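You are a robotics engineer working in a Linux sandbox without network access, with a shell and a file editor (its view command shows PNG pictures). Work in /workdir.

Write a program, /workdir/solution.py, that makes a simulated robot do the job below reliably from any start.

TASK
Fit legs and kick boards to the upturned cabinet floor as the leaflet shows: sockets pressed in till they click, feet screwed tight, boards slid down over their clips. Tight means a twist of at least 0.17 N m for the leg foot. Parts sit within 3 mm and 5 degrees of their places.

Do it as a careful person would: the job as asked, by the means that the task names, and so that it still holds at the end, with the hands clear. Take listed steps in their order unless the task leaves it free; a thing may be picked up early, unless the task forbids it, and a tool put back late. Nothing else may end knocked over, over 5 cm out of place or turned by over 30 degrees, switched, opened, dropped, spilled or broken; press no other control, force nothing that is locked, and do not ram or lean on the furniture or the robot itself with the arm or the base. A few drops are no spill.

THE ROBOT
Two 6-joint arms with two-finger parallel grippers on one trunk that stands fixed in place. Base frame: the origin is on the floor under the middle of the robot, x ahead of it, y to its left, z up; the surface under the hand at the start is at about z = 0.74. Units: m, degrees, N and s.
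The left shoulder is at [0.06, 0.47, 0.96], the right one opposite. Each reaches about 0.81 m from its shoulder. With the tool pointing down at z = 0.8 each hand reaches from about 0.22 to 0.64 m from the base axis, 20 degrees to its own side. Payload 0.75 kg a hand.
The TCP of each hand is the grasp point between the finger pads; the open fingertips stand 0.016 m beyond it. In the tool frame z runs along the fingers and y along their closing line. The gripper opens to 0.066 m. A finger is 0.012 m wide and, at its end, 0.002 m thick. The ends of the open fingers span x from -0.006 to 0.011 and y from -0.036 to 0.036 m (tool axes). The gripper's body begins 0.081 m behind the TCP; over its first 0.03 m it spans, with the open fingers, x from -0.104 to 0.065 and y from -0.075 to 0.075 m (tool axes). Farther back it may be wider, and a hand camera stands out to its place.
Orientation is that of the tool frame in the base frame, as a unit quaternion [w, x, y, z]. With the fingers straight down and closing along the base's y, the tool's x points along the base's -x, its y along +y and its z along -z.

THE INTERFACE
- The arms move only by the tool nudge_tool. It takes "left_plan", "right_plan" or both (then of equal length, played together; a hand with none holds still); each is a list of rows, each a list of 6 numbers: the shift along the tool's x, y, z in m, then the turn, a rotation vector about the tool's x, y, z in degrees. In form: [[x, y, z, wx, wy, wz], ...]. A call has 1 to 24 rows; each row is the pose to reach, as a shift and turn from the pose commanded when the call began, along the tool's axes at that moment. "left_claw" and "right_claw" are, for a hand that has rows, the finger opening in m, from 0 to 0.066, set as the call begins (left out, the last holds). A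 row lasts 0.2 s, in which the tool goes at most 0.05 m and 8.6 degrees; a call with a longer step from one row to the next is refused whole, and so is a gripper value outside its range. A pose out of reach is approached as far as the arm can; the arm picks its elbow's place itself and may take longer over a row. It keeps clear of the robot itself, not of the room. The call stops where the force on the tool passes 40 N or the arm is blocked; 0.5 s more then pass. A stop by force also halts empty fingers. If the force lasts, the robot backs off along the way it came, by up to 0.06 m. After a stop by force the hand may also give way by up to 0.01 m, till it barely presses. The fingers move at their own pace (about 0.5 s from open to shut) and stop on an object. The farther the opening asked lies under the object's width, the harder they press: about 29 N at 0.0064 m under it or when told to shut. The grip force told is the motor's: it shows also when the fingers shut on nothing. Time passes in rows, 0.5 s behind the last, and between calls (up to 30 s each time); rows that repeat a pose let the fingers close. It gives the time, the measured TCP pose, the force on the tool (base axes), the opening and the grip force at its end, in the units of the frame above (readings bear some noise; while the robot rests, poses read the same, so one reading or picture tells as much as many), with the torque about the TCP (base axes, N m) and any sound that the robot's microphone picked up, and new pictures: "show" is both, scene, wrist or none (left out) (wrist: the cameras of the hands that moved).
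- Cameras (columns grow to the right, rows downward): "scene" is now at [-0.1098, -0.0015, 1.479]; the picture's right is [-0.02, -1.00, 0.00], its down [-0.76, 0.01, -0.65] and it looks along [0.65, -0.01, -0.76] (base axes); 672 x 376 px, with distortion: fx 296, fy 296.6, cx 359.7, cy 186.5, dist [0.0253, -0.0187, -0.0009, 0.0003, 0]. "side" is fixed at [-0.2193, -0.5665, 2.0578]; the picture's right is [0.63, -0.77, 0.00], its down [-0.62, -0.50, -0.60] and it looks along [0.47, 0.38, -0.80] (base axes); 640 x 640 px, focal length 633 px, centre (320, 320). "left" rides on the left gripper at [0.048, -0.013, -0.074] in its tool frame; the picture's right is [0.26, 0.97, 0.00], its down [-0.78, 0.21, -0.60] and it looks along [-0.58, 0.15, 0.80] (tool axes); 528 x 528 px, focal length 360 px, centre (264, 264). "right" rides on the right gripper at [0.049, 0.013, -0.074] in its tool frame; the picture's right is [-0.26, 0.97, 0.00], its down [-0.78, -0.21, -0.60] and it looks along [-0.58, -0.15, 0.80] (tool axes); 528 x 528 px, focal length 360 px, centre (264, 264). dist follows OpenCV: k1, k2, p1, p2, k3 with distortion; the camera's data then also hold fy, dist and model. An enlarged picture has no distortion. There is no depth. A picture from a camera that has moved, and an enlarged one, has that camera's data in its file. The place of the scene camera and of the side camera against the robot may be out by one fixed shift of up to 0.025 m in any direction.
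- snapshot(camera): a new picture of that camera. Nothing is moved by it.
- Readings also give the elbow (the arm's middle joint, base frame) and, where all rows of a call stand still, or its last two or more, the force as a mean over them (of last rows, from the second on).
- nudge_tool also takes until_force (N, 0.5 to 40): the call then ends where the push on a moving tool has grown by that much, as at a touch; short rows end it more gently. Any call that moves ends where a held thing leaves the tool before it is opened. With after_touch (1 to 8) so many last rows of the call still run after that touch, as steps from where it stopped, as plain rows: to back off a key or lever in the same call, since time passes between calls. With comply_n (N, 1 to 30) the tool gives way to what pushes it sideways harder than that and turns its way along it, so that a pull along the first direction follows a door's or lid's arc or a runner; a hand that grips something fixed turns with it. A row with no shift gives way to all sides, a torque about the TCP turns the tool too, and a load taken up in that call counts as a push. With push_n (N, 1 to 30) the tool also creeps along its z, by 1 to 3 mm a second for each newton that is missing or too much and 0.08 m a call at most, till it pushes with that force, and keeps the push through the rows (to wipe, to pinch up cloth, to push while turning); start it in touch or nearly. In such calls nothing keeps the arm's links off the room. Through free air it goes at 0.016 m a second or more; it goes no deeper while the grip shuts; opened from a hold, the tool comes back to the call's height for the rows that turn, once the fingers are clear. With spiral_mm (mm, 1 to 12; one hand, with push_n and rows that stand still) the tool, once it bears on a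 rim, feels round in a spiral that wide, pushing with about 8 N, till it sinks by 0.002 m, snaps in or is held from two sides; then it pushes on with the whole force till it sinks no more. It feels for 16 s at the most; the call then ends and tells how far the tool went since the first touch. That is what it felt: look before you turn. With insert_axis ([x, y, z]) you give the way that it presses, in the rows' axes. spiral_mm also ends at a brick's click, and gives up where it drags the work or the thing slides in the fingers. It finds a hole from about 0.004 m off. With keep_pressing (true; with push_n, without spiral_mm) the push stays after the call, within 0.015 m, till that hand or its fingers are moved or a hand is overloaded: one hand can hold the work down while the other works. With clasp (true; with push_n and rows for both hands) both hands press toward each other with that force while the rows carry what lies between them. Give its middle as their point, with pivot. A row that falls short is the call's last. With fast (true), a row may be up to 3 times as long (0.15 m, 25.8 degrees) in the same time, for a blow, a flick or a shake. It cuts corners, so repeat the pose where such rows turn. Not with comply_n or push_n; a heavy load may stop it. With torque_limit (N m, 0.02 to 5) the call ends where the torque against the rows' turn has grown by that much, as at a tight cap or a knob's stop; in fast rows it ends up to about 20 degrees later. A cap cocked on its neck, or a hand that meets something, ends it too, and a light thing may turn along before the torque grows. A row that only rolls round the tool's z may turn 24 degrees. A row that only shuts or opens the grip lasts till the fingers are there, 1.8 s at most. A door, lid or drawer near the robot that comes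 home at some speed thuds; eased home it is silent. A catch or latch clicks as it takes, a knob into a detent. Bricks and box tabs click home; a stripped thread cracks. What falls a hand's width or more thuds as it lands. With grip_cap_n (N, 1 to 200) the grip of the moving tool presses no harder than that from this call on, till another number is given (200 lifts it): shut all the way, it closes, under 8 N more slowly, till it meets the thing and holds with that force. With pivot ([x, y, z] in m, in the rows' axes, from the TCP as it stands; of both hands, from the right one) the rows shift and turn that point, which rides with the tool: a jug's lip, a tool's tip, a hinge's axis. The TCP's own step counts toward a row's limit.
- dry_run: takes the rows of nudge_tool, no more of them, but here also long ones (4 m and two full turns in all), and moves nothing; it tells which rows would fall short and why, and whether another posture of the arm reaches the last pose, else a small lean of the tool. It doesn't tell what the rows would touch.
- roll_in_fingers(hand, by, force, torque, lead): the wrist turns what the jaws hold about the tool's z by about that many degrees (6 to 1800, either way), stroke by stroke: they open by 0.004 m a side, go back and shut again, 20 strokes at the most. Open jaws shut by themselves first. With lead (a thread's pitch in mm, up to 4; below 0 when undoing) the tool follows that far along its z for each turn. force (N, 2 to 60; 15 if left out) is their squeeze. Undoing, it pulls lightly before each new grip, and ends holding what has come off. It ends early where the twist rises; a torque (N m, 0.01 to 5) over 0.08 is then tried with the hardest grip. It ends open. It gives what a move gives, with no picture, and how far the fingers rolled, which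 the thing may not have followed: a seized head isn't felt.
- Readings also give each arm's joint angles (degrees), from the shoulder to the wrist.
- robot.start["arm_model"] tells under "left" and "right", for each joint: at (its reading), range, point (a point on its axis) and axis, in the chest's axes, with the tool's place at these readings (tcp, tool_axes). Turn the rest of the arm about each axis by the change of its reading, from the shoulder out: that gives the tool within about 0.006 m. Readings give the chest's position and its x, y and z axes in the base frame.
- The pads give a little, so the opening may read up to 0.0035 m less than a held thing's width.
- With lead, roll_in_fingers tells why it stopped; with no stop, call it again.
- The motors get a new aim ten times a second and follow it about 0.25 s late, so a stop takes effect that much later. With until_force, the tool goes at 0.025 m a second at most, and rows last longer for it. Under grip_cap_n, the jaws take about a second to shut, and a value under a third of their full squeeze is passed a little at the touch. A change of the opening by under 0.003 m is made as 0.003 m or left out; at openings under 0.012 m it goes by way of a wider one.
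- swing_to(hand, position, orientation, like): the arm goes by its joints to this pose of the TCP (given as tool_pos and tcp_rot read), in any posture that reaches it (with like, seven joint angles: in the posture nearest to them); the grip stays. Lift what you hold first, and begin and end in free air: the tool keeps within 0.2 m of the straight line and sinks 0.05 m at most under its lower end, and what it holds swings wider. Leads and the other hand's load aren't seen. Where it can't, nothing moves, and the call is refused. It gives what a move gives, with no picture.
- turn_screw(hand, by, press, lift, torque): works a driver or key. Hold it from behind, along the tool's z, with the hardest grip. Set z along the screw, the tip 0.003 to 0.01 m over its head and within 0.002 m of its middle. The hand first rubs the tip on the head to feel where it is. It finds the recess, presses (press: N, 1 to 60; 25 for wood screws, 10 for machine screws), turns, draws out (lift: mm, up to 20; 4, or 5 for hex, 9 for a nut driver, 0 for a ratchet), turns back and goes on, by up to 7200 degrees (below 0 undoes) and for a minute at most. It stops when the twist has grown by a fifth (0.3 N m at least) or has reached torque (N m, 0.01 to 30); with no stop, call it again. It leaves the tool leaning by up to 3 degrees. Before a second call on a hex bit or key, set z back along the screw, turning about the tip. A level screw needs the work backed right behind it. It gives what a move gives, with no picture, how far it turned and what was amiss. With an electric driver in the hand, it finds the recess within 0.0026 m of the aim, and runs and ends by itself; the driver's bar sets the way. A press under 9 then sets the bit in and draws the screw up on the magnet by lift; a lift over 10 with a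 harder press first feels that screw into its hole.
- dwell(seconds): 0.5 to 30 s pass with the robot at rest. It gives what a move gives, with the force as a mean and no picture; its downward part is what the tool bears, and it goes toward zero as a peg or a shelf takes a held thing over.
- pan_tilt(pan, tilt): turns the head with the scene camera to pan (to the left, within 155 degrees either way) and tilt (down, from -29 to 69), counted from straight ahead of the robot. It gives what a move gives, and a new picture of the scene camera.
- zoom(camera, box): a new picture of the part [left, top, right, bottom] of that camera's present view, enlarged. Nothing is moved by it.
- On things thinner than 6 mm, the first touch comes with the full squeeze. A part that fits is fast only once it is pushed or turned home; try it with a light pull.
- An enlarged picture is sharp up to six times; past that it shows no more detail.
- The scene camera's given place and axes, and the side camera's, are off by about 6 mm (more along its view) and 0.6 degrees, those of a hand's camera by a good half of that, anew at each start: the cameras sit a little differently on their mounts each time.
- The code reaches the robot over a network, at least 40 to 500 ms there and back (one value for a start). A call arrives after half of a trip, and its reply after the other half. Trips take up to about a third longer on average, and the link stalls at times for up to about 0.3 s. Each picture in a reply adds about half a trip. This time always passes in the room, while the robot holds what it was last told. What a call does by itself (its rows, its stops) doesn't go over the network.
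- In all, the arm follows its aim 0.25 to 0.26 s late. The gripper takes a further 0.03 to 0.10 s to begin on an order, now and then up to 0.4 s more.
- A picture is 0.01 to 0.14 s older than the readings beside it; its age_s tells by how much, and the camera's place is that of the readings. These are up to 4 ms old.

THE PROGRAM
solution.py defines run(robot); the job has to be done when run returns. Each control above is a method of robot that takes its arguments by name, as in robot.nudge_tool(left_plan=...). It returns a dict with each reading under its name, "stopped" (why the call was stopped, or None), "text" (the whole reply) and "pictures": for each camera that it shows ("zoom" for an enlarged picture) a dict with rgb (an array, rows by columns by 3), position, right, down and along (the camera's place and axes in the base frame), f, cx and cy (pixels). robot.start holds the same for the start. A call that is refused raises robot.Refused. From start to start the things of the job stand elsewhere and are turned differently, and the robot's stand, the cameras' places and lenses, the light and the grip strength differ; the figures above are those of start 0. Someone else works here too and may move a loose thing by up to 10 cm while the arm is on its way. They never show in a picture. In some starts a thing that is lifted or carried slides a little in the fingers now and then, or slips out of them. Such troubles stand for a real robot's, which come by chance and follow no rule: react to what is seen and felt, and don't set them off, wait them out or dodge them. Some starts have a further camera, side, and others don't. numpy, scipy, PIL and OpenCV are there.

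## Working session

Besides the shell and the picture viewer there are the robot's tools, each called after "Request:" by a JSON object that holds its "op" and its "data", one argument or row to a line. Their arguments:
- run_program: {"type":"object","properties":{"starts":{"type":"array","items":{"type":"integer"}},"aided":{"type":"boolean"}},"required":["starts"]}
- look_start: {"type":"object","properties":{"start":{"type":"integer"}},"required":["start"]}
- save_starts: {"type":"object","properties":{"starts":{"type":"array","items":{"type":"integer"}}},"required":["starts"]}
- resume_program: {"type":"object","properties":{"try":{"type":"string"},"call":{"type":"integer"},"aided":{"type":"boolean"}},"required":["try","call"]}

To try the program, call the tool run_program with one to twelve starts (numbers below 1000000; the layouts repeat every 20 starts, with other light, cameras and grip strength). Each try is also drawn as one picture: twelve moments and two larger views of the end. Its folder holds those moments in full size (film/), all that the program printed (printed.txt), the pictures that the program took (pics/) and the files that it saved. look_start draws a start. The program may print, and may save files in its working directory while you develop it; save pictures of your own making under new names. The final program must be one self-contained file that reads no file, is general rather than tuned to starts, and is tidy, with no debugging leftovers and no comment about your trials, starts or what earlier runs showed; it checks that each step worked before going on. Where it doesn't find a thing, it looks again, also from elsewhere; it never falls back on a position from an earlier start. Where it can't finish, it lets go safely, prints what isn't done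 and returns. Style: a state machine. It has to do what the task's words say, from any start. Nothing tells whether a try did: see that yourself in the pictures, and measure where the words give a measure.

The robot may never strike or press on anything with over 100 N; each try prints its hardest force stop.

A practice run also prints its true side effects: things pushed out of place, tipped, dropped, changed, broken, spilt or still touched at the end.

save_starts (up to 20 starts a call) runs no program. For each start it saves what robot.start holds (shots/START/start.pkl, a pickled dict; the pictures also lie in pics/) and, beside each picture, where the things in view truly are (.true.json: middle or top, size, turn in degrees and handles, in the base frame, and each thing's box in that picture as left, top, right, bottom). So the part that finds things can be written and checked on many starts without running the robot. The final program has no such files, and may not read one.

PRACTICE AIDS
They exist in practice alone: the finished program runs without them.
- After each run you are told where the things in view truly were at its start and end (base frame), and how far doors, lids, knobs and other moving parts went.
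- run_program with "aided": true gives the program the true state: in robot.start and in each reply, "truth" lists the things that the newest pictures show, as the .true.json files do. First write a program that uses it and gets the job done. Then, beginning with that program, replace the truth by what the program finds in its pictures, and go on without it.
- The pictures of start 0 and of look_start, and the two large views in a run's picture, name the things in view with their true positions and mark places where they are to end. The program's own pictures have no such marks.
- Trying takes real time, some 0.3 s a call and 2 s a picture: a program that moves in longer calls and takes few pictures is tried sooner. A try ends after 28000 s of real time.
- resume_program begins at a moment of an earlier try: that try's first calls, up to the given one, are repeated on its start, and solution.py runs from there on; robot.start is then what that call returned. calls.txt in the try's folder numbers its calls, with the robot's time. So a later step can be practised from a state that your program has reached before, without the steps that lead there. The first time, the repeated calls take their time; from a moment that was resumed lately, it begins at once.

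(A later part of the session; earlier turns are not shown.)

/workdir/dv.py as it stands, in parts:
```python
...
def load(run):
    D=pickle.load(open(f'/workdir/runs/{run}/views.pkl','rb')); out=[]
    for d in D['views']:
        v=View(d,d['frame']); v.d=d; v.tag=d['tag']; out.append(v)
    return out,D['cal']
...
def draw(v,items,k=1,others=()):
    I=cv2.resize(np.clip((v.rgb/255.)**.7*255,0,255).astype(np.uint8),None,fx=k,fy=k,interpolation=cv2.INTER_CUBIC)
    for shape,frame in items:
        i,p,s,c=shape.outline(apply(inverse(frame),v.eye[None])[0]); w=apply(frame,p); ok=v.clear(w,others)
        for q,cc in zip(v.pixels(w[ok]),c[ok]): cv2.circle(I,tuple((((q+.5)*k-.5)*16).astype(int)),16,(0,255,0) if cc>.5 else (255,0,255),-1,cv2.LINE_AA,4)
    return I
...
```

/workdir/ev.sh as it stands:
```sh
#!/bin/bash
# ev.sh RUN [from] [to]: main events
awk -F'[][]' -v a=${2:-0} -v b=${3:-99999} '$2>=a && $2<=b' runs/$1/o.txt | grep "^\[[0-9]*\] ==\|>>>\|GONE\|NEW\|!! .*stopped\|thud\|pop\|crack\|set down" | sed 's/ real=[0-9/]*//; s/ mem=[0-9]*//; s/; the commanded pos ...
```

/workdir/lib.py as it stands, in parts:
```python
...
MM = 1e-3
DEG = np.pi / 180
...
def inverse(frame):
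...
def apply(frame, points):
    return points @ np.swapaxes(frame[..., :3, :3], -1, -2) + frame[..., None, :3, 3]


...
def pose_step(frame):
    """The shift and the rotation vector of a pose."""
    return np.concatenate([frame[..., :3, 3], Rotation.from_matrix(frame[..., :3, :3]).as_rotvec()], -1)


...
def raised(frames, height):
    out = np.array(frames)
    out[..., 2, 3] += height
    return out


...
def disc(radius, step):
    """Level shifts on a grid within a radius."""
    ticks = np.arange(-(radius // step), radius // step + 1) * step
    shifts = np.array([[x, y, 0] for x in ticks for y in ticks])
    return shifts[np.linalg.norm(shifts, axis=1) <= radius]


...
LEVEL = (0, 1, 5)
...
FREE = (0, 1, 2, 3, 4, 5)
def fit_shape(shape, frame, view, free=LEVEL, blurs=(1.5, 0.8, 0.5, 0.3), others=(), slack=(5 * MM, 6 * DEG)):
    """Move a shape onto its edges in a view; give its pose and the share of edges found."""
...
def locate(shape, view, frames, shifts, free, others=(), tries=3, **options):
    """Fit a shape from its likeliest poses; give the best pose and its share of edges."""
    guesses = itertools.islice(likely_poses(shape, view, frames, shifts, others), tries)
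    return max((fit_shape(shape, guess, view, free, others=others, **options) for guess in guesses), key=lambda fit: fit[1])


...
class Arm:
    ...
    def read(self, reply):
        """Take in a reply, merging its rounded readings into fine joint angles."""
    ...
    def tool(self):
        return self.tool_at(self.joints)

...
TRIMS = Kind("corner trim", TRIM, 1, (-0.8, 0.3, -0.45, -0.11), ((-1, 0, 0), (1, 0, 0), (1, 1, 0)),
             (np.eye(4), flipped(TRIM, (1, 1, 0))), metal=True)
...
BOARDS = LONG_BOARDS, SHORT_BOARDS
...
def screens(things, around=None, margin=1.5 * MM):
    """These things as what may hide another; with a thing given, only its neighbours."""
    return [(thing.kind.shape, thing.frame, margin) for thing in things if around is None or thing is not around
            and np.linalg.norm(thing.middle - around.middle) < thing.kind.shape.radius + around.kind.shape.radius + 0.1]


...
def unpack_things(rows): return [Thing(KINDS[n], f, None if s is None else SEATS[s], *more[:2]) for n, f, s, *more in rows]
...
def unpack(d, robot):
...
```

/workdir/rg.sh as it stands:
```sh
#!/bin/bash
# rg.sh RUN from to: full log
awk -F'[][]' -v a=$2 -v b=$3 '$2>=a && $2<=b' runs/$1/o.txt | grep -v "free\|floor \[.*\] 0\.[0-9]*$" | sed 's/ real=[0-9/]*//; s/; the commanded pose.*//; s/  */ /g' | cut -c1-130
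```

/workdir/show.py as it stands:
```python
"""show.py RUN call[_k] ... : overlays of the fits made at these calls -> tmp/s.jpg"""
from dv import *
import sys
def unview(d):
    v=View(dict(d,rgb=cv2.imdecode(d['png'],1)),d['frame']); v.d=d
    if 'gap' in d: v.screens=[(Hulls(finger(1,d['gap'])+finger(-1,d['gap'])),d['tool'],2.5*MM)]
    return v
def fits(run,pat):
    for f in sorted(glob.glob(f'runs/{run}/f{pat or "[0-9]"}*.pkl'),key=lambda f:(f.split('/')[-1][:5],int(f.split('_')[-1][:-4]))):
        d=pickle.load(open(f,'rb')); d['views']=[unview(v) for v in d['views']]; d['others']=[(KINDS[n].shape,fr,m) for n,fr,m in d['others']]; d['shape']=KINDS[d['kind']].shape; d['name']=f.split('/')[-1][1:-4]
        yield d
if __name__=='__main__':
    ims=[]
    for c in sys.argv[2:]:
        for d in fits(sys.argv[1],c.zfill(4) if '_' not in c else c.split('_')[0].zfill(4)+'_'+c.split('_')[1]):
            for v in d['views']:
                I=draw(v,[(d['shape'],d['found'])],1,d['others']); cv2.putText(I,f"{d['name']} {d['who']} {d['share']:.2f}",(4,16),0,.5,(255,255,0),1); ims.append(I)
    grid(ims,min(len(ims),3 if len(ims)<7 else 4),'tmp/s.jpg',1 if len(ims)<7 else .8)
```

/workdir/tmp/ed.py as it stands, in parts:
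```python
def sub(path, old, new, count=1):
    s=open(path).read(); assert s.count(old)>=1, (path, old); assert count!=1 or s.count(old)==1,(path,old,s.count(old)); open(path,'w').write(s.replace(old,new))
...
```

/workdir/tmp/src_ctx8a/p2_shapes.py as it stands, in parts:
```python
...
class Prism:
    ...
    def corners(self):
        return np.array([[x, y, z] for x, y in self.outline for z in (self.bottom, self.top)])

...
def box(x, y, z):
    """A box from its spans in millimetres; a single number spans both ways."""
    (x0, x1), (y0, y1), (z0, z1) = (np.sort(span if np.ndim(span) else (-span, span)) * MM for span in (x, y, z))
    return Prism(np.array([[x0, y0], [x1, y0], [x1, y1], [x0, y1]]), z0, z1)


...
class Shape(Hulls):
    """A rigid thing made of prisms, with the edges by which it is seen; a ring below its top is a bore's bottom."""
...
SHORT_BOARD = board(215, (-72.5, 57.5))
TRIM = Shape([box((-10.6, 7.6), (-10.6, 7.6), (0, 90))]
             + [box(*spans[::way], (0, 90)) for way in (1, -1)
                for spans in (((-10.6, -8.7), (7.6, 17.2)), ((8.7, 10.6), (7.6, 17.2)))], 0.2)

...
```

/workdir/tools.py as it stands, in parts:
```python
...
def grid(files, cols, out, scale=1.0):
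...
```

View /workdir/tmp/s.jpg

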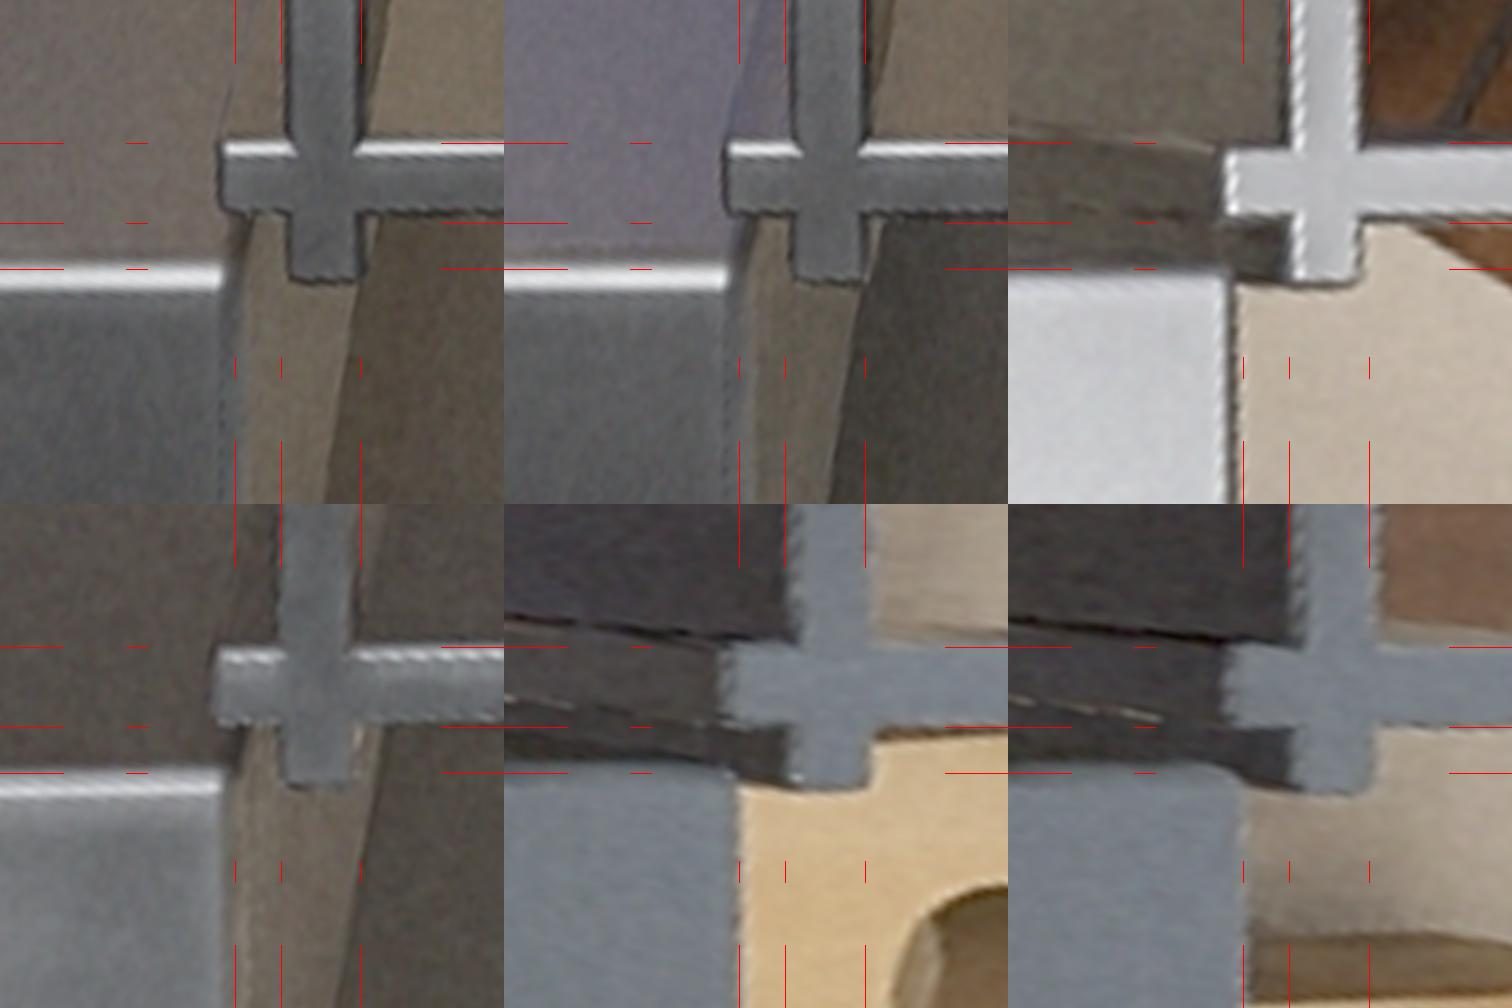

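```bash
cd /workdir
python3 - <<'EOF'
exec(open('tmp/ed.py').read())
sub('src/p2_shapes.py','''TRIM = Shape([box((-10.6, 7.6), (-10.6, 7.6), (0, 90))]
             + [box(*spans[::way], (0, 90)) for way in (1, -1)
                for spans in (((-10.6, -8.7), (7.6, 17.2)), ((8.7, 10.6), (7.6, 17.2)))], 0.2)''','''TRIM = Shape([box((-10.6, 7.2), (-10.6, 7.2), (0, 90))]
             + [box(*spans[::way], (0, 90)) for way in (1, -1)
                for spans in (((-10.6, -8.8), (7.2, 17.2)), ((8.8, 10.6), (7.2, 17.2)))], 0.2)''')
EOF
python3 build.py lib; cat tmp/ed.py
cat > tmp/miss.py <<'EOF'
import sys; sys.path.insert(0,'/workdir')
from show import *
run='029_start23'
S=pickle.load(open(f'runs/{run}/s1213.pkl','rb')) if glob.glob(f'runs/{run}/s1213.pkl') else pickle.load(open(f'runs/{run}/s1206.pkl','rb'))
things=unpack_things(S['things']); boards=[t for k in BOARDS for t in things if t.kind is k]
ims=[]
for c in list(range(1223,1238,2))+list(range(1248,1263,2))+list(range(1274,1289,2)):
    for d in fits(run,str(c)):
        v=d['views'][0]; f,sh=fit_shape(TRIM,d['found'],v,FREE,(0.5,0.3,0.2))
        if f[2,2]<0: f=f@TRIMS.twins[1]
        out=[]; items=[(TRIM,f)]
        for b in boards:
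            g=raised(b.frame,f[2,3]-b.corners[:,2].max())
            oth=[(TRIM,f,0.7*MM)]+screens(things,b); oth=[o for o in oth if o[0] is not TRIM or o[1] is f]
            fr,s=locate(b.kind.shape,v,[g],disc(4*MM,.6*MM),LEVEL,oth,blurs=(1,.5,.3,.2))
            end=apply(fr,np.array([[-b.seat.away*b.kind.shape.high[0],-8*MM,90*MM]]))
            out+=[*(apply(inverse(f),end)[0,:2]*1e3),s]; items.append((b.kind.shape,fr))
        print(c,round(sh,2),np.array(out), (pose_step(f)[3:]/DEG).round(1))
        if len(ims)<6: ims.append(draw(v,items,1))
grid(ims,3,'tmp/s.jpg',1)
EOF
python3 tmp/miss.py
```

```text
def sub(path, old, new, count=1):
    s=open(path).read(); assert s.count(old)>=1, (path, old); assert count!=1 or s.count(old)==1,(path,old,s.count(old)); open(path,'w').write(s.replace(old,new))
p1,p2,p3,p4,p5,p6,p7,p8,p9=[f'/workdir/src/{n}.py' for n in ('p1_base','p2_shapes','p3_vision','p4_arm','p5_calib','p6_things','p7_plan','p8_skills','p9_job')]
dev='/workdir/dev_rec.py'
1223 0.7 [ 1.89 10.11  0.99  8.14  0.96  0.76] [ 0.5 -0.6 -0.2]
1225 0.67 [ 3.84 10.92  0.99  9.03  1.86  0.78] [ 0.4 -0.6 -0.6]
1227 0.68 [3.94 9.64 0.99 9.99 0.61 0.77] [ 0.7 -0.7 -0.2]
1229 0.68 [3.73 9.47 0.99 9.72 0.37 0.78] [ 0.7 -0.7 -0.2]
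1231 0.69 [ 4.73  9.99  0.99 10.43  0.99  0.78] [ 0.6 -0.7 -0.6]
1233 0.68 [ 4.47  9.92  0.99 11.49  0.78  0.8 ] [ 0.8 -0.7 -0.5]
1235 0.69 [4.84 9.61 0.99 9.84 0.65 0.78] [ 0.5 -0.7 -0.7]
1237 0.69 [ 5.39  9.48  0.99 10.25  0.47  0.78] [ 0.5 -0.7 -0.2]
1248 0.73 [ 2.12 10.71  0.99  9.29  1.44  0.8 ] [ 0.5 -0.5  0. ]
1250 0.73 [ 1.49 10.51  0.99  8.83  1.25  0.78] [ 0.4 -0.4 -0.1]
1252 0.73 [ 2.5  10.7   0.99  9.8   1.45  0.79] [ 0.5 -0.5 -0.2]
1254 0.74 [0.15 9.4  0.99 7.49 0.19 0.77] [ 0.3 -0.3 -0.2]
1256 0.71 [ 3.21 10.36  0.99  8.61  1.3   0.79] [ 0.3 -0.8 -0.3]
1258 0.7 [ 2.44 11.37  0.99  8.32  2.22  0.8 ] [ 0.6 -0.7 -0.1]
1260 0.71 [ 2.15 11.14  0.99  7.57  1.99  0.78] [ 0.5 -0.6 -0.2]
1262 0.72 [ 4.31 11.45  0.99  9.64  2.34  0.79] [ 0.5 -0.5 -1. ]
1274 0.7 [ 2.41 10.88  0.99  8.04  1.75  0.79] [ 0.5 -0.7 -0. ]
1276 0.71 [ 1.83 10.96  0.99  9.03  1.7   0.81] [ 0.4 -0.4 -0.1]
1278 0.73 [ 2.17 10.81  0.99  7.66  1.65  0.8 ] [ 0.5 -0.8 -0.2]
1280 0.72 [ 1.69 10.7   0.99  8.87  1.45  0.78] [ 0.3 -0.4 -0.1]
1282 0.7 [ 2.84 10.6   0.99  8.4   1.41  0.79] [ 0.4 -0.8 -0. ]
1284 0.72 [ 3.36 10.31  0.99  9.37  1.22  0.79] [ 0.5 -0.4 -0.8]
1286 0.71 [ 2.94 10.16  0.99  8.25  0.94  0.8 ] [ 0.4 -0.9  0.5]
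1288 0.71 [ 5.77 10.82  0.99 11.13  1.54  0.79] [ 0.5 -0.6 -0.3]
```

View /workdir/tmp/s.jpg

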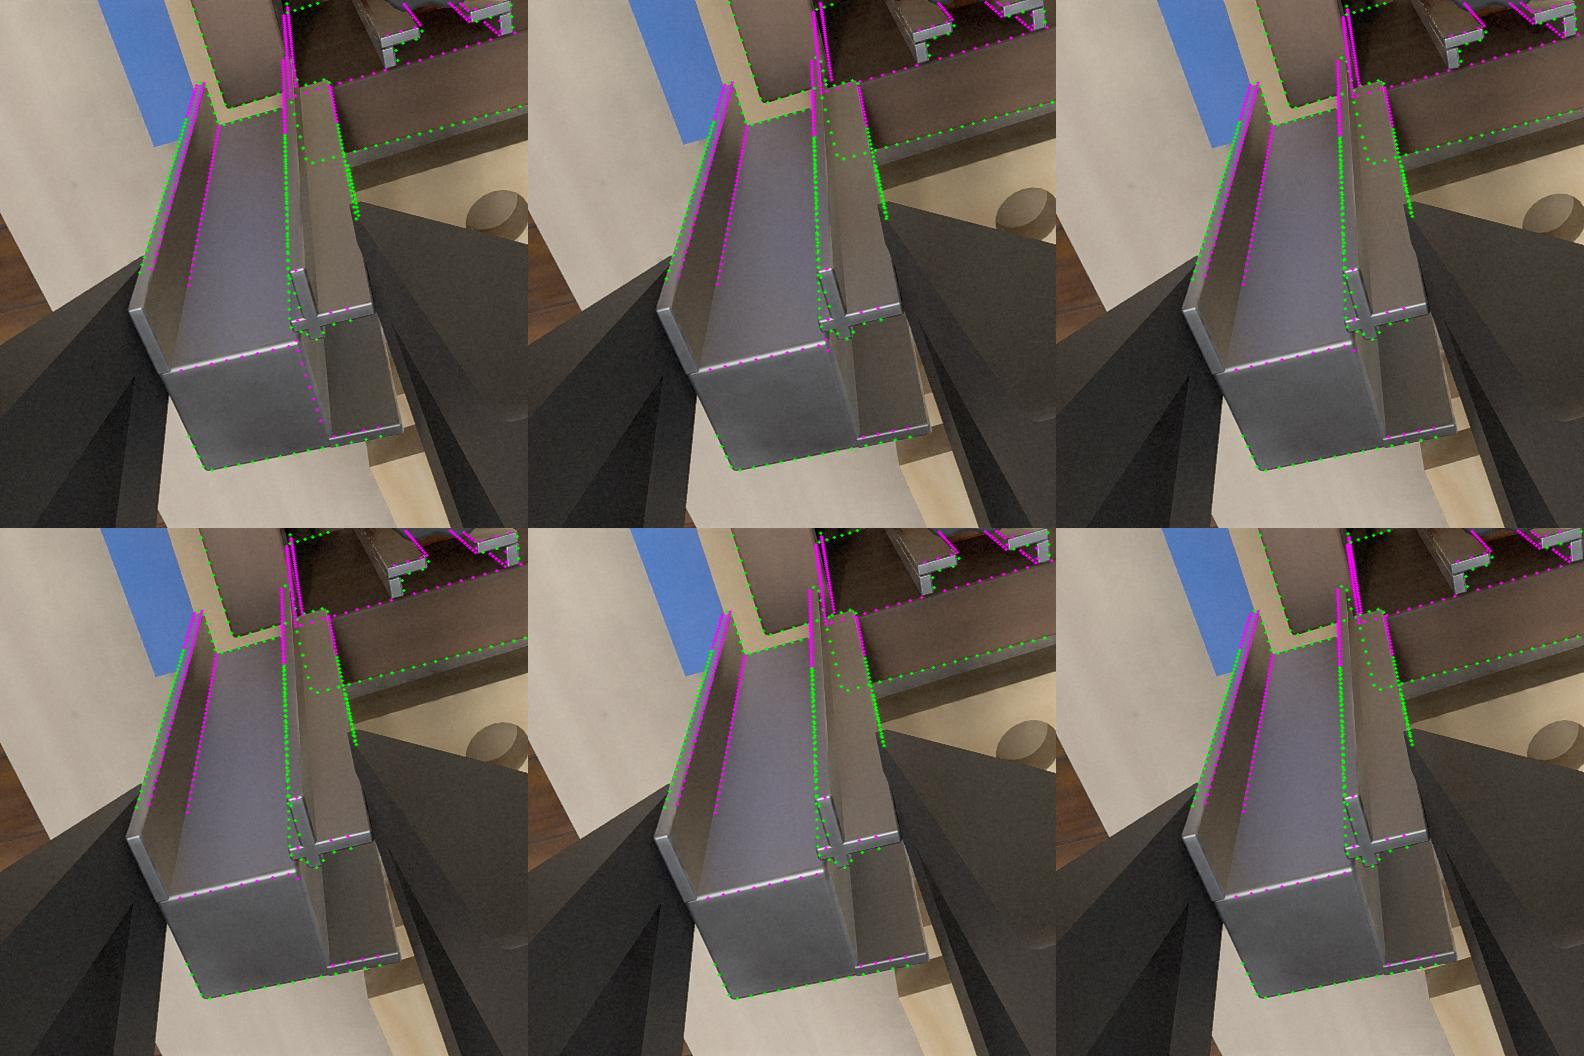

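```bash
cd /workdir
./ev.sh 029_start34 700 900 | head -20; ./rg.sh 029_start34 780 850 | head -30; grep -c . runs/029_start34/o.txt; cat src/p4*
```

```text
[711] == foot #14 right at [ 413. -328.  767.] tilt 5 cost 0.0 t=1602
[734] == fasten t=1647
[808] == foot #15 right at [ 266. -360.  758.] tilt 28 cost 0.7 t=1813
[820]  the fingers did not close on the foot.
[828] == foot #15 right at [ 266. -360.  758.] tilt 38 cost 1.3 t=1846
[838]  the fingers did not close on the foot.
[844] == foot #15 right at [ 266. -359.  758.] tilt 28 cost 1.4 t=1869
[854]  the fingers did not close on the foot.
[860] == foot #15 right at [ 266. -360.  759.] tilt 43 cost 2.0 t=1898
[872]  the fingers did not close on the foot.
[879] == foot #15 right at [ 266. -361.  759.] tilt 42 cost 1.9 t=1935
[891]  the fingers did not close on the foot.
[898] == foot #15 right at [ 266. -361.  759.] tilt 42 cost 1.9 t=1972
[786] wheel n=67 sq=4 twist 0.12 [ 1.2 0.6 -1.9 0. -0.1 -0.1]
[787] gauge foot 0.3 0.66
[789] wheel n=7 sq=12 twist 0.23 [-1.1 3. 1.6 0.3 -0.2 0.2]
[791] wheel n=7 sq=12 twist 0.26 [-0.9 1.6 1. 0.2 -0.1 0.2]
[792] gauge foot 0.0 0.65
[794] wheel n=7 sq=14 twist 0.25 [-1.2 2.4 3.5 0.2 -0.1 0.4]
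[796] wheel n=7 sq=14 twist 0.30 [-0.5 0.9 1.7 0.1 -0.3 -0.1]
[797] gauge foot 0.1 0.66
[799] wheel n=7 sq=16 twist 0.38 [-0.9 0.6 -0.7 0.1 -0.1 0.2]
[801] wheel n=7 sq=16 twist 0.35 [-0.1 1.5 3.4 0.3 -0.2 0.1]
[808] == foot #15 right at [ 266. -360. 758.] tilt 28 cost 0.7 t=1813 mem=385
[812] seen [0.2 0.3 0. 0.1 1.1 0.7] 0.45
[820] >>> Setback: the fingers did not close on the foot.
[828] == foot #15 right at [ 266. -360. 758.] tilt 38 cost 1.3 t=1846 mem=385
[830] seen [ 0.1 1.1 0.6 0.9 -1.1 1. ] 0.51
[838] >>> Setback: the fingers did not close on the foot.
[844] == foot #15 right at [ 266. -359. 758.] tilt 28 cost 1.4 t=1869 mem=385
[846] seen [-0.5 -0.5 0.4 -0.1 -0.2 -0.4] 0.53
724


# ---------------------------------------------------------------- arms

UPPER_ARM = np.array([0.06, 0.0, 0.30])
FOREARM = 0.30
HAND_LENGTH = 0.1997
FLANGE = axis_turn(1, np.pi / 2)
JOINT_LOW = np.array([-170, -98, 19, -170, 7, -170]) * DEG
JOINT_HIGH = np.array([170, 69.3, 172, 170, 123, 170]) * DEG
SLACK = np.array([2, 2, 6, 2, 2, 2]) * DEG
OPEN = 0.066


def chain(shoulder, joints):
    """Tool poses, and each joint's point and axis, for joint angles (..., 6)."""
    joints = np.asarray(joints, float)
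    links = (None, None, UPPER_ARM, np.array([FOREARM, 0, 0]), None, None)
    point = np.broadcast_to(shoulder, joints.shape[:-1] + (3,))
    frame, points, axes = np.eye(3), [], []
    for k, axis in enumerate((2, 1, 1, 0, 1, 0)):
        if links[k] is not None:
            point = point + frame @ links[k]
        frame = frame @ axis_turn(axis, joints[..., k] - (np.pi / 2 if k == 2 else 0))
        points.append(point)
        axes.append(frame[..., axis])
    tool = np.zeros(joints.shape[:-1] + (4, 4))
    tool[..., :3, :3] = frame @ FLANGE
    tool[..., :3, 3] = point + HAND_LENGTH * frame[..., 0]
    tool[..., 3, 3] = 1
    return tool, np.stack(points, -2), np.stack(axes, -2)


def joints_for(shoulder, tool):
    """Elbow-up joint angles for tool poses (..., 4, 4); NaN where out of reach."""
    wrist = tool[..., :3, 3] - HAND_LENGTH * tool[..., :3, 2] - shoulder
    upper, crank = np.linalg.norm(UPPER_ARM), np.arctan2(UPPER_ARM[0], UPPER_ARM[2])
    cosine = ((wrist ** 2).sum(-1) - upper ** 2 - FOREARM ** 2) / (2 * upper * FOREARM)
    bend = np.arccos(np.where(abs(cosine) < 1, cosine, np.nan))
    waist = np.arctan2(wrist[..., 1], wrist[..., 0])
    lift = (np.arctan2(np.hypot(wrist[..., 0], wrist[..., 1]), wrist[..., 2]) - crank
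            - np.arctan2(FOREARM * np.sin(bend), upper + FOREARM * cosine))
    forearm = axis_turn(2, waist) @ axis_turn(1, lift + bend + crank - np.pi / 2)
    rest = np.swapaxes(forearm, -1, -2) @ tool[..., :3, :3] @ FLANGE.T
    return np.stack([waist, lift, bend + crank,
                     np.arctan2(rest[..., 1, 0], -rest[..., 2, 0]),
                     np.arccos(np.clip(rest[..., 0, 0], -1, 1)),
                     np.arctan2(rest[..., 0, 1], rest[..., 0, 2])], -1)


class Arm:
    """One arm: calibrated kinematics, and control that makes up for sag and friction."""

    STIFFNESS = np.array([200.0, 280.0, 235.0, 47.0, 125.0, 35.0])
    TOLERANCE = np.array([0.025, 0.03, 0.04, 0.07, 0.06, 0.12]) * DEG

    def __init__(self, robot, side):
        self.robot, self.side = robot, side
        self.sign = 1 if side == "left" else -1
        self.mirror = np.array([-self.sign, 1, 1, -self.sign, 1, -self.sign])
        start = robot.start
        self.shoulder = np.array(start["arm_model"][side]["point"][1]) + [0, 0, 0.96]
        self.offsets, self.base, self.heard = np.zeros(6), np.eye(4), ""
        self.read(start)
        self.given_mount = inverse(self.tool) @ camera_pose(start["pictures"][side])
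        self.mount = self.given_mount
        self.lens = start["pictures"][side]
        self.aim = self.joints.copy()
        self.sense = np.zeros(6)
        self.rest = self.solve(shift(0.25, 0.55 * self.sign, 1.05) @ TOOL_DOWN)

    def read_tool(self, reply):
        return quaternion_pose(reply[self.side + "_tool_pos"], reply[self.side + "_tcp_rot"])

    def read(self, reply):
        """Take in a reply, merging its rounded readings into fine joint angles."""
        rough = np.delete(reply[self.side + "_joint angles"], 2) * DEG * self.mirror
        tool, points, axes = chain(self.shoulder, rough)
        told = self.read_tool(reply)
        elbow_rate = np.cross(axes, points[2] - points).T * [1, 1, 0, 0, 0, 0]
        rates = np.r_[np.cross(axes, tool[:3, 3] - points).T, elbow_rate, axes.T, np.eye(6)]
        errors = np.r_[told[:3, 3] - tool[:3, 3], reply[self.side + "_elbow"] - points[2],
                       pose_step(told @ inverse(tool))[3:], np.zeros(6)]
        weights = np.repeat([7.0, 3.5, 1.0, 1.0, 1.0], 3)
        self.joints = rough + np.linalg.lstsq(rates * weights[:, None], errors * weights)[0]
        self.force = np.array(reply[self.side + "_ft_force"])
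        self.moment = np.array(reply[self.side + "_moment"])
        self.opening = reply[self.side + "_finger_gap"]
        self.heard += reply.get("heard", "")

    def tool_at(self, joints):
        return self.base @ chain(self.shoulder, joints + self.offsets)[0]

    @property
    def tool(self):
        return self.tool_at(self.joints)

    def look(self, points=None, margin=10 * MM):
        """A picture from the hand's camera, whole or enlarged about these points."""
        if points is None:
            picture = self.robot.snapshot(camera=self.side)["pictures"][self.side]
        else:
            box = self.view_from(self.tool, self.opening).box(points, margin)
            picture = self.robot.zoom(camera=self.side, box=box)["pictures"]["zoom"]
        joints = joints_for(self.shoulder, camera_pose(picture) @ inverse(self.given_mount))
        if abs(joints - self.joints).max() < 3 * DEG:
            self.joints = joints
        return self.view_from(self.tool, self.opening, picture)

    def view_from(self, tool, opening, picture=None):
        """The camera's view past the fingers; a narrow gap between them is kept open to their very faces."""
        view = View(picture or self.lens, tool @ self.mount)
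        view.screens = [(fingers(round(max(opening, 0.02), 3)), tool, 2.5 * MM)]
        return view

    def solve(self, tool, slack=0.0):
        """Joint readings that put the tool truly at these poses; NaN where none do."""
        joints = joints_for(self.shoulder, inverse(self.base) @ tool) - self.offsets
        within = ((joints > JOINT_LOW - slack) & (joints < JOINT_HIGH + slack)).all(-1, keepdims=True)
        return np.where(within, joints, np.nan)

    def gravity(self, joints):
        tool, points, axes = chain(self.shoulder, joints)
        masses = ((0.8, 0.3 * points[1] + 0.7 * points[2], 2), (0.7, (points[2] + points[3]) / 2, 3),
                  (0.9, points[3] + tool[:3, :3] @ [-0.015, 0, 0.09], 6))
        torque = np.zeros(6)
        for mass, centre, count in masses:
            torque[:count] += (np.cross(centre - points, -9.81 * mass * UP) * axes).sum(1)[:count]
        return torque

    def edges(self, joints):
        """How far the aim must lead each joint to move it backward, and forward."""
        torque = self.gravity(joints)
        sag = -np.array([0, 0.16, 0.14, 0.65, 0.55, 0]) * torque
        friction = np.array([0.24, 0.14, 0.5, 0.18, 0.2, 0.3]) + [0, 0.08, 0, 0, 0, 0] * abs(torque)
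        return np.array([sag - friction, sag + friction]) * DEG

    def lead(self, joints, sense):
        back, forth = self.edges(joints)
        return (back + forth) / 2 + sense * (forth - back) / 2

    def yield_to(self, joints, force, point, moment=(0, 0, 0)):
        """The extra aim that makes the hand exert this force at a point, and this moment."""
        _, points, axes = chain(self.shoulder, joints + self.offsets)
        return (np.cross(axes, point - points) @ force + axes @ moment) / self.STIFFNESS

    def swing(self, joints):
        """Go to these joints by the robot's own planner, which also resets the aim."""
        aim = joints + self.lead(joints, 0)
        tool = chain(self.shoulder, aim)[0]
        reply = self.robot.swing_to(
            hand=self.side, position=tool[:3, 3].tolist(),
            orientation=np.roll(Rotation.from_matrix(tool[:3, :3]).as_quat(), 1).tolist(),
            like=np.insert(aim * self.mirror / DEG, 2, 0).tolist())
        self.aim, self.sense = aim, np.zeros(6)
        self.read(reply)

    def rows_to(self, aims, pace):
        """Split a path of joint aims into steps that a row can take."""
        rows, last = [], self.aim
        for aim in aims:
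            for count in itertools.count(1):
                between = np.linspace(last, aim, count + 1)
                tools = chain(self.shoulder, between)[0]
                steps = pose_step(inverse(tools[:-1]) @ tools[1:])
                if np.linalg.norm(steps.reshape(-1, 2, 3) / [[0.046], [7.4 * DEG]], axis=2).max() < pace:
                    break
            rows += list(between[1:])
            last = aim
        return np.array(rows)

    def send(self, aims, claw=None, **options):
        """Play joint aims as rows of the tool's motion."""
        rows = self.rows_to(aims, 3 if options.get("fast") else 1)
        if claw is not None:
            options[self.side + "_claw"] = float(np.clip(claw, 0, OPEN))
        while len(rows):
            steps = pose_step(inverse(chain(self.shoulder, self.aim)[0]) @ chain(self.shoulder, rows[:24])[0])
            steps[:, 3:] /= DEG
            count = np.argmax(np.r_[np.linalg.norm(steps[:, 3:], axis=1) > 100, True])
            reply = self.robot.nudge_tool(**{self.side + "_plan": steps[:count].tolist()}, **options)
            self.aim, rows = rows[count - 1], rows[count:]
            self.read(reply)
            if reply["stopped"]:
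                self.aim = self.joints
                raise Trouble(f"the {self.side} arm was {reply['stopped']}")

    def follow(self, path, claw=None, extra=0.0):
        """Run along a path of joint readings, leading each joint the way it moves."""
        aims, last = [], self.joints
        for joints in path:
            moving = abs(joints - last) > self.TOLERANCE
            self.sense = np.where(moving, np.sign(joints - last), self.sense)
            last = np.where(moving, joints, last)
            aims.append(joints + self.lead(joints, self.sense) + extra)
        self.send(aims, claw)
```

```bash
cd /workdir && awk -F'[][]' '$2>=808 && $2<=840' runs/029_start34/o.txt | cut -c1-110; cat lg.py; python3 - <<'EOF'
import pickle
L=pickle.load(open('runs/029_start34/log.pkl','rb'))['log']
for e in L:
    if 812<=e['n']<=820 or 834<=e['n']<=838 or 1150<=e['n']<=1157: r=e['reply']; print(e['n'],e['name'],e['args'].get('right_claw'),e['args'].get('grip_cap_n'),r.get('right_finger_gap'),r.get('right_grasp_force'),r.get('right_ft_force'))
EOF
python3 show.py 029_start34 812 830 846 1366 1356 1354
```

```text
[808]   floor [-0.02 -0.   -0.04] 0.76
[808] == foot #15 right at [ 266. -360.  758.] tilt 28 cost 0.7 t=1813 real=2850/2648 mem=385
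[812]   seen [0.2 0.3 0.  0.1 1.1 0.7] 0.45
[813]     free [-1.2 -2.6 88.4  1.3 -0.8 -4.7] [0. 1. 2.]
[814]     free [-1.3 -2.6 88.2  1.3 -0.8 -4.7] [-1.  1.  1.]
[815]     free [-0.7 -4.1 88.3  1.2 -1.1 -4.7] [0. 0. 2.]
[816]     free [ -6.   -4.6 109.6   1.2  -1.1  -4.7] [1. 1. 1.]
[817]     free [ -6.1  -4.6 109.5   1.1  -1.1  -4.7] [-0.  0.  2.]
[818]     free [ -6.1  -4.7 109.4   1.1  -1.1  -4.7] [-0.  0.  1.]
[820] >>> Setback: the fingers did not close on the foot.
[828]   floor [0.02 0.07 0.01] 0.76
[828] == foot #15 right at [ 266. -360.  758.] tilt 38 cost 1.3 t=1846 real=2882/2679 mem=385
[830]   seen [ 0.1  1.1  0.6  0.9 -1.1  1. ] 0.51
[831]     free [-9.8 -0.5 53.7 -1.4  1.2 -1.2] [0. 1. 1.]
[832]     free [-9.7 -0.2 53.4 -1.3  1.1 -1.1] [-0.  0.  2.]
[833]     free [-12.8  -3.2  54.6  -1.4   1.4  -1. ] [ 2.  1. -2.]
[834]     free [-20.2  -2.8  75.2  -1.5   1.4  -0.9] [2. 1. 1.]
[835]     free [-20.2  -2.9  75.2  -1.5   1.4  -0.9] [1. 2. 1.]
[836]     free [-20.3  -2.9  75.2  -1.5   1.4  -0.8] [1. 2. 0.]
[838] >>> Setback: the fingers did not close on the foot.
"""lg.py RUN from to : per-call readings"""
from lib import *
import sys,pickle
D=pickle.load(open(f'runs/{sys.argv[1]}/log.pkl','rb')); job=unpack(D['last'],None)
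for l in D['log']:
    if int(sys.argv[2])<=l['n']<=int(sys.argv[3]):
        r,k=l['reply'],l['args']
        if 'time_s' not in r: print(l['n'],l['name'],k); continue
        h=job.hands[0 if 'left_plan' in k or k.get('hand')=='left' else 1]; h.read(r)
        print(l['n'],l['name'][:5],h.side[0],len(k.get(h.side+'_plan',[])),k.get(h.side+'_claw',''),f"t={r['time_s']}",(h.tool[:3,3]*1e3).round(1),(h.joints/DEG).round(1),'F',h.force.round(),'M',h.moment,f'gap {h.opening*1e3:.1f}',r[h.side+'_grasp_force'],r.get('heard',''))
812 zoom None None None None None
813 nudge_tool None None 0.0626 0.1 [0.0, 0.9, 1.6]
814 nudge_tool None None 0.0626 0.0 [-1.0, 1.1, 1.3]
815 nudge_tool None None 0.0626 0.1 [0.2, 0.5, 2.1]
816 nudge_tool None None 0.0626 0.1 [0.7, 1.2, 1.2]
817 nudge_tool None None 0.0626 0.2 [-0.1, 0.2, 1.5]
818 nudge_tool None None 0.0626 0.0 [-0.5, 0.4, 1.4]
819 nudge_tool 0.0 None 0.0 24.2 [0.3, 2.1, 0.2]
820 nudge_tool 0.062200000000000005 None 0.0628 0.0 [1.1, 0.9, -0.7]
834 nudge_tool None None 0.0628 0.0 [1.5, 0.8, 0.9]
835 nudge_tool None None 0.0628 0.0 [1.1, 1.7, 0.6]
836 nudge_tool None None 0.0628 0.1 [1.2, 2.1, 0.3]
837 nudge_tool 0.0 None 0.0 25.9 [1.0, 0.6, 0.1]
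838 nudge_tool 0.062200000000000005 None 0.0622 0.1 [-0.7, 0.5, -0.3]
1150 nudge_tool None None 0.062 0.1 [0.1, -0.1, 1.6]
1151 nudge_tool None None 0.062 0.0 [0.3, 0.6, 1.1]
1152 nudge_tool None None 0.062 0.1 [-1.0, 0.4, 0.9]
1153 nudge_tool None None 0.062 0.1 [-1.4, 1.0, 0.9]
1154 nudge_tool None None 0.062 0.1 [-0.7, 0.6, 0.9]
1155 nudge_tool None None 0.062 0.1 [-0.2, 1.0, 0.9]
1156 nudge_tool 0.0 None 0.0 24.1 [0.8, 0.1, 0.8]
1157 nudge_tool 0.062200000000000005 None 0.0624 0.0 [-0.7, -0.4, -0.8]
```

View /workdir/tmp/s.jpg

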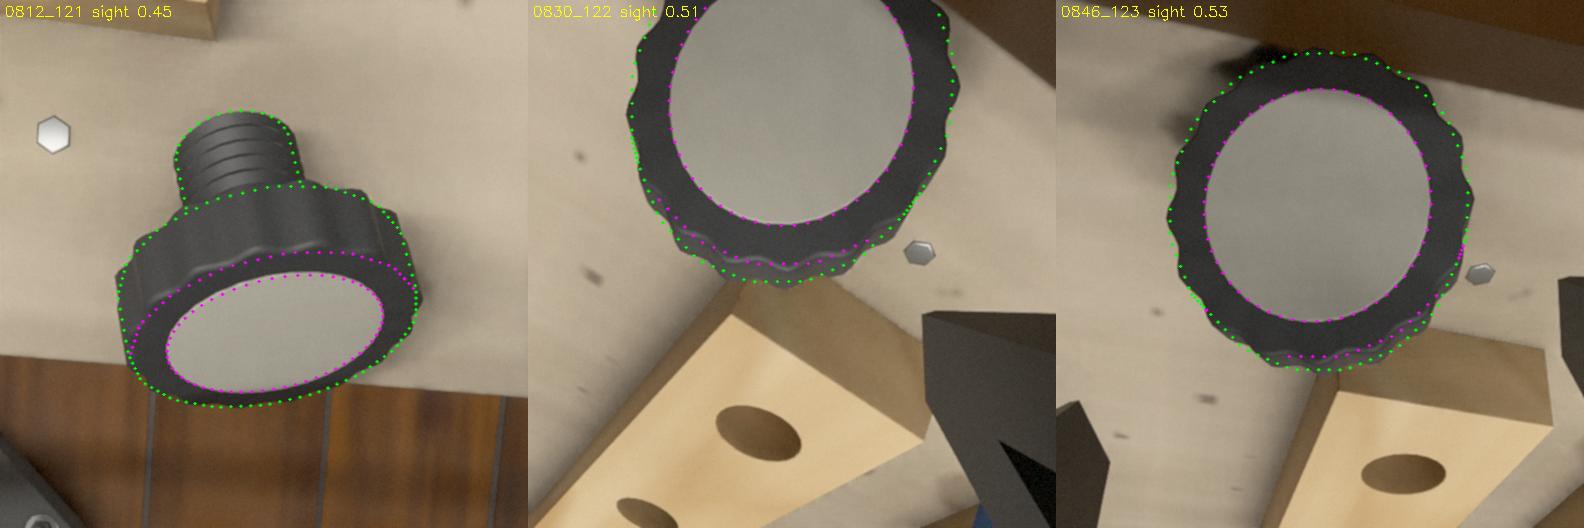

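```bash
cd /workdir && python3 - <<'EOF'
from lib import *
import pickle
D=pickle.load(open('runs/029_start34/log.pkl','rb')); job=unpack(D['last'],None); h=job.hands[1]
for l in D['log']:
    if l['n'] in (809,810,811,813,815,816,818,821,829,831,833,836,845,847,850,861,863,867,880,882,886,1146,1150,1155) and 'right_tool_pos' in l['reply']:
        h.read(l['reply']); print(l['n'],(h.tool[:3,3]*1e3).round(),(h.joints/DEG).round(),(l['aims'][1]/DEG).round(),{k:v for k,v in l['reply'].items() if k not in D['log'][5]['reply'] or k=='stopped'})
EOF
sed -n 805,822p runs/029_start34/calls.txt | cut -c1-200; ls runs/029_start34 | grep -v "^[fso].*pkl"
```

```text
809 [ 280. -476.  958.] [ 14. -29. 140. -19.  63. -72.] [-23. -29. 119.   0.  90. -23.] {'stopped': None, "right joints allow a turn about the tool's z of": [240.0, -100.0]}
810 [ 243. -372.  885.] [  49.  -30.  159.  -36.   37. -119.] [ 14. -30. 140. -19.  62. -73.] {'stopped': None, "right joints allow a turn about the tool's z of": [290.0, 0.0]}
811 [ 241. -370.  883.] [  50.  -30.  160.  -37.   36. -121.] [  49.  -30.  159.  -37.   37. -120.] {'stopped': None, 'right hand out of reach, approached as far as the arm can': "row 1 (row 1: the arm would meet the robot's body; short by 0.008 m and 5.0 degrees)", "right joints allow a turn about the tool's z of": [290.0, 0.0]}
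813 [ 243. -367.  880.] [  49.  -29.  160.  -37.   34. -120.] [ 52. -10. 166. -77.  20. -79.] {'stopped': None, 'right hand out of reach, approached as far as the arm can': "row 1 (row 1: the arm would meet the robot's body; short by 0.012 m and 1.0 degrees)", "right joints allow a turn about the tool's z of": [290.0, 0.0]}
815 [ 243. -369.  880.] [  49.  -29.  160.  -38.   34. -120.] [  46.    2.  167. -110.   17.  -48.] {'stopped': None, "right joints allow a turn about the tool's z of": [290.0, 0.0]}
816 [ 243. -369.  880.] [  49.  -29.  160.  -38.   34. -120.] [  45.    2.  167. -110.   17.  -48.] {'stopped': None, 'right hand out of reach, approached as far as the arm can': "row 1 (row 1: the arm would meet the robot's body; short by 0.005 m and 0.0 degrees)", "right joints allow a turn about the tool's z of": [290.0, 0.0]}
818 [ 243. -369.  880.] [  49.  -29.  160.  -38.   34. -120.] [  44.   11.  166. -131.   20.  -27.] {'stopped': None, 'right hand out of reach, approached as far as the arm can': "row 1 (row 1: the arm would meet the robot's body; short by 0.011 m and 1.0 degrees)", "right joints allow a turn about the tool's z of": [290.0, 0.0]}
821 [ 243. -371.  878.] [  48.  -29.  160.  -37.   34. -121.] [  44.   11.  166. -131.   20.  -27.] {'stopped': None, "right joints allow a turn about the tool's z of": [290.0, 0.0]}
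829 [ 235. -360.  847.] [ 69. -12. 163. -67.  41.  85.] [-23. -29. 119.   0.  90. -23.] {'stopped': None, 'right hand out of reach, approached as far as the arm can': "row 20 (row 20: the arm would meet the robot's body; short by 0.008 m and 0.0 degrees)", "right joints allow a turn about the tool's z of": [50.0, 0.0]}
831 [ 235. -360.  846.] [ 69. -11. 163. -67.  41.  86.] [ 69.  -1. 164. -81.  37. 103.] {'stopped': None, 'right hand out of reach, approached as far as the arm can': "row 1 (row 1: the arm would meet the robot's body; short by 0.016 m and 2.0 degrees)", "right joints allow a turn about the tool's z of": [50.0, 0.0]}
833 [ 232. -363.  847.] [ 69. -13. 164. -66.  41.  85.] [  63.   12.  166. -104.   36.  127.] {'stopped': None, 'right hand out of reach, approached as far as the arm can': "row 1 (row 1: the arm would meet the robot's body; short by 0.008 m and 1.0 degrees)", "right joints allow a turn about the tool's z of": [50.0, 0.0]}
836 [ 232. -363.  847.] [ 69. -13. 164. -66.  41.  85.] [  60.   20.  165. -116.   38.  138.] {'stopped': None, 'right hand out of reach, approached as far as the arm can': "row 1 (row 1: the arm would meet the robot's body; short by 0.011 m and 1.0 degrees)", "right joints allow a turn about the tool's z of": [50.0, 0.0]}
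845 [ 240. -364.  821.] [ 49. -12. 166. -77.  18.  97.] [-23. -29. 119.   0.  90. -23.] {'stopped': None, "right joints allow a turn about the tool's z of": [30.0, 0.0]}
847 [ 240. -364.  818.] [ 49. -11. 166. -79.  18. 100.] [ 49. -12. 166. -78.  18.  99.] {'stopped': None, 'right hand out of reach, approached as far as the arm can': "row 1 (row 1: the arm would meet the robot's body; short by 0.015 m and 1.0 degrees)", "right joints allow a turn about the tool's z of": [30.0, 0.0]}
850 [ 246. -370.  800.] [  46.   -3.  166. -102.   18.  122.] [  45.    2.  165. -115.   21.  136.] {'stopped': None, 'right hand out of reach, approached as far as the arm can': "row 5 (row 5: the arm would meet the robot's body; short by 0.004 m and 0.0 degrees)", "right joints allow a turn about the tool's z of": [40.0, 0.0]}
861 [ 269. -485.  957.] [ 23. -28. 142. -31.  69. -61.] [-23. -29. 119.   0.  90. -23.] {'stopped': None, "right joints allow a turn about the tool's z of": [230.0, -110.0]}
863 [ 255. -398.  900.] [ 60. -26. 160. -54.  53. -90.] [ 65. -26. 162. -58.  50. -93.] {'stopped': None, 'right hand out of reach, approached as far as the arm can': "row 1 (row 1: the arm would meet the robot's body; short by 0.01 m and 7.0 degrees)", "right joints allow a turn about the tool's z of": [260.0, 0.0]}
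867 [ 253. -396.  901.] [ 61. -26. 160. -55.  53. -89.] [  70.   15.  169. -111.   40.  -41.] {'stopped': None, "right joints allow a turn about the tool's z of": [260.0, 0.0]}
880 [ 269. -483.  956.] [ 23. -27. 141. -30.  69. -61.] [-23. -29. 119.   0.  90. -23.] {'stopped': None, "right joints allow a turn about the tool's z of": [230.0, -110.0]}
882 [ 253. -394.  898.] [ 61. -25. 159. -54.  53. -91.] [ 65. -25. 161. -56.  51. -94.] {'stopped': None, 'right hand out of reach, approached as far as the arm can': "row 1 (row 1: the arm would meet the robot's body; short by 0.01 m and 7.0 degrees)", "right joints allow a turn about the tool's z of": [260.0, 0.0]}
886 [ 250. -393.  898.] [ 62. -25. 159. -54.  53. -91.] [  70.   15.  169. -110.   40.  -42.] {'stopped': None, "right joints allow a turn about the tool's z of": [260.0, 0.0]}
1146 [ 269. -483.  956.] [ 23. -27. 141. -29.  69. -61.] [-23. -29. 119.   0.  90. -23.] {'stopped': None, "right joints allow a turn about the tool's z of": [230.0, -110.0]}
1150 [ 252. -392.  898.] [ 61. -25. 159. -53.  53. -92.] [ 73.   1. 168. -89.  40. -63.] {'stopped': None, 'right hand out of reach, approached as far as the arm can': "row 1 (row 1: the arm would meet the robot's body; short by 0.018 m and 0.0 degrees)", "right joints allow a turn about the tool's z of": [260.0, 0.0]}
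1155 [ 248. -391.  898.] [ 63. -25. 159. -53.  53. -93.] [  67.   23.  167. -119.   42.  -34.] {'stopped': None, "right joints allow a turn about the tool's z of": [260.0, 0.0]}
805 1812.0 s nudge_tool
806 1812.8 s swing_to
807 1812.9 s zoom
808 1813.0 s zoom
809 1817.9 s nudge_tool
810 1821.2 s nudge_tool
811 1822.0 s nudge_tool
812 1822.1 s zoom
813 1823.0 s nudge_tool
814 1823.7 s nudge_tool
815 1826.3 s nudge_tool
816 1827.1 s nudge_tool
817 1827.9 s nudge_tool
818 1828.6 s nudge_tool
819 1830.4 s nudge_tool
820 1832.2 s nudge_tool
821 1833.5 s nudge_tool
822 1836.7 s nudge_tool
calls.txt
film
film.png
log.pkl
o.txt
pics
printed.txt
solution.py
```

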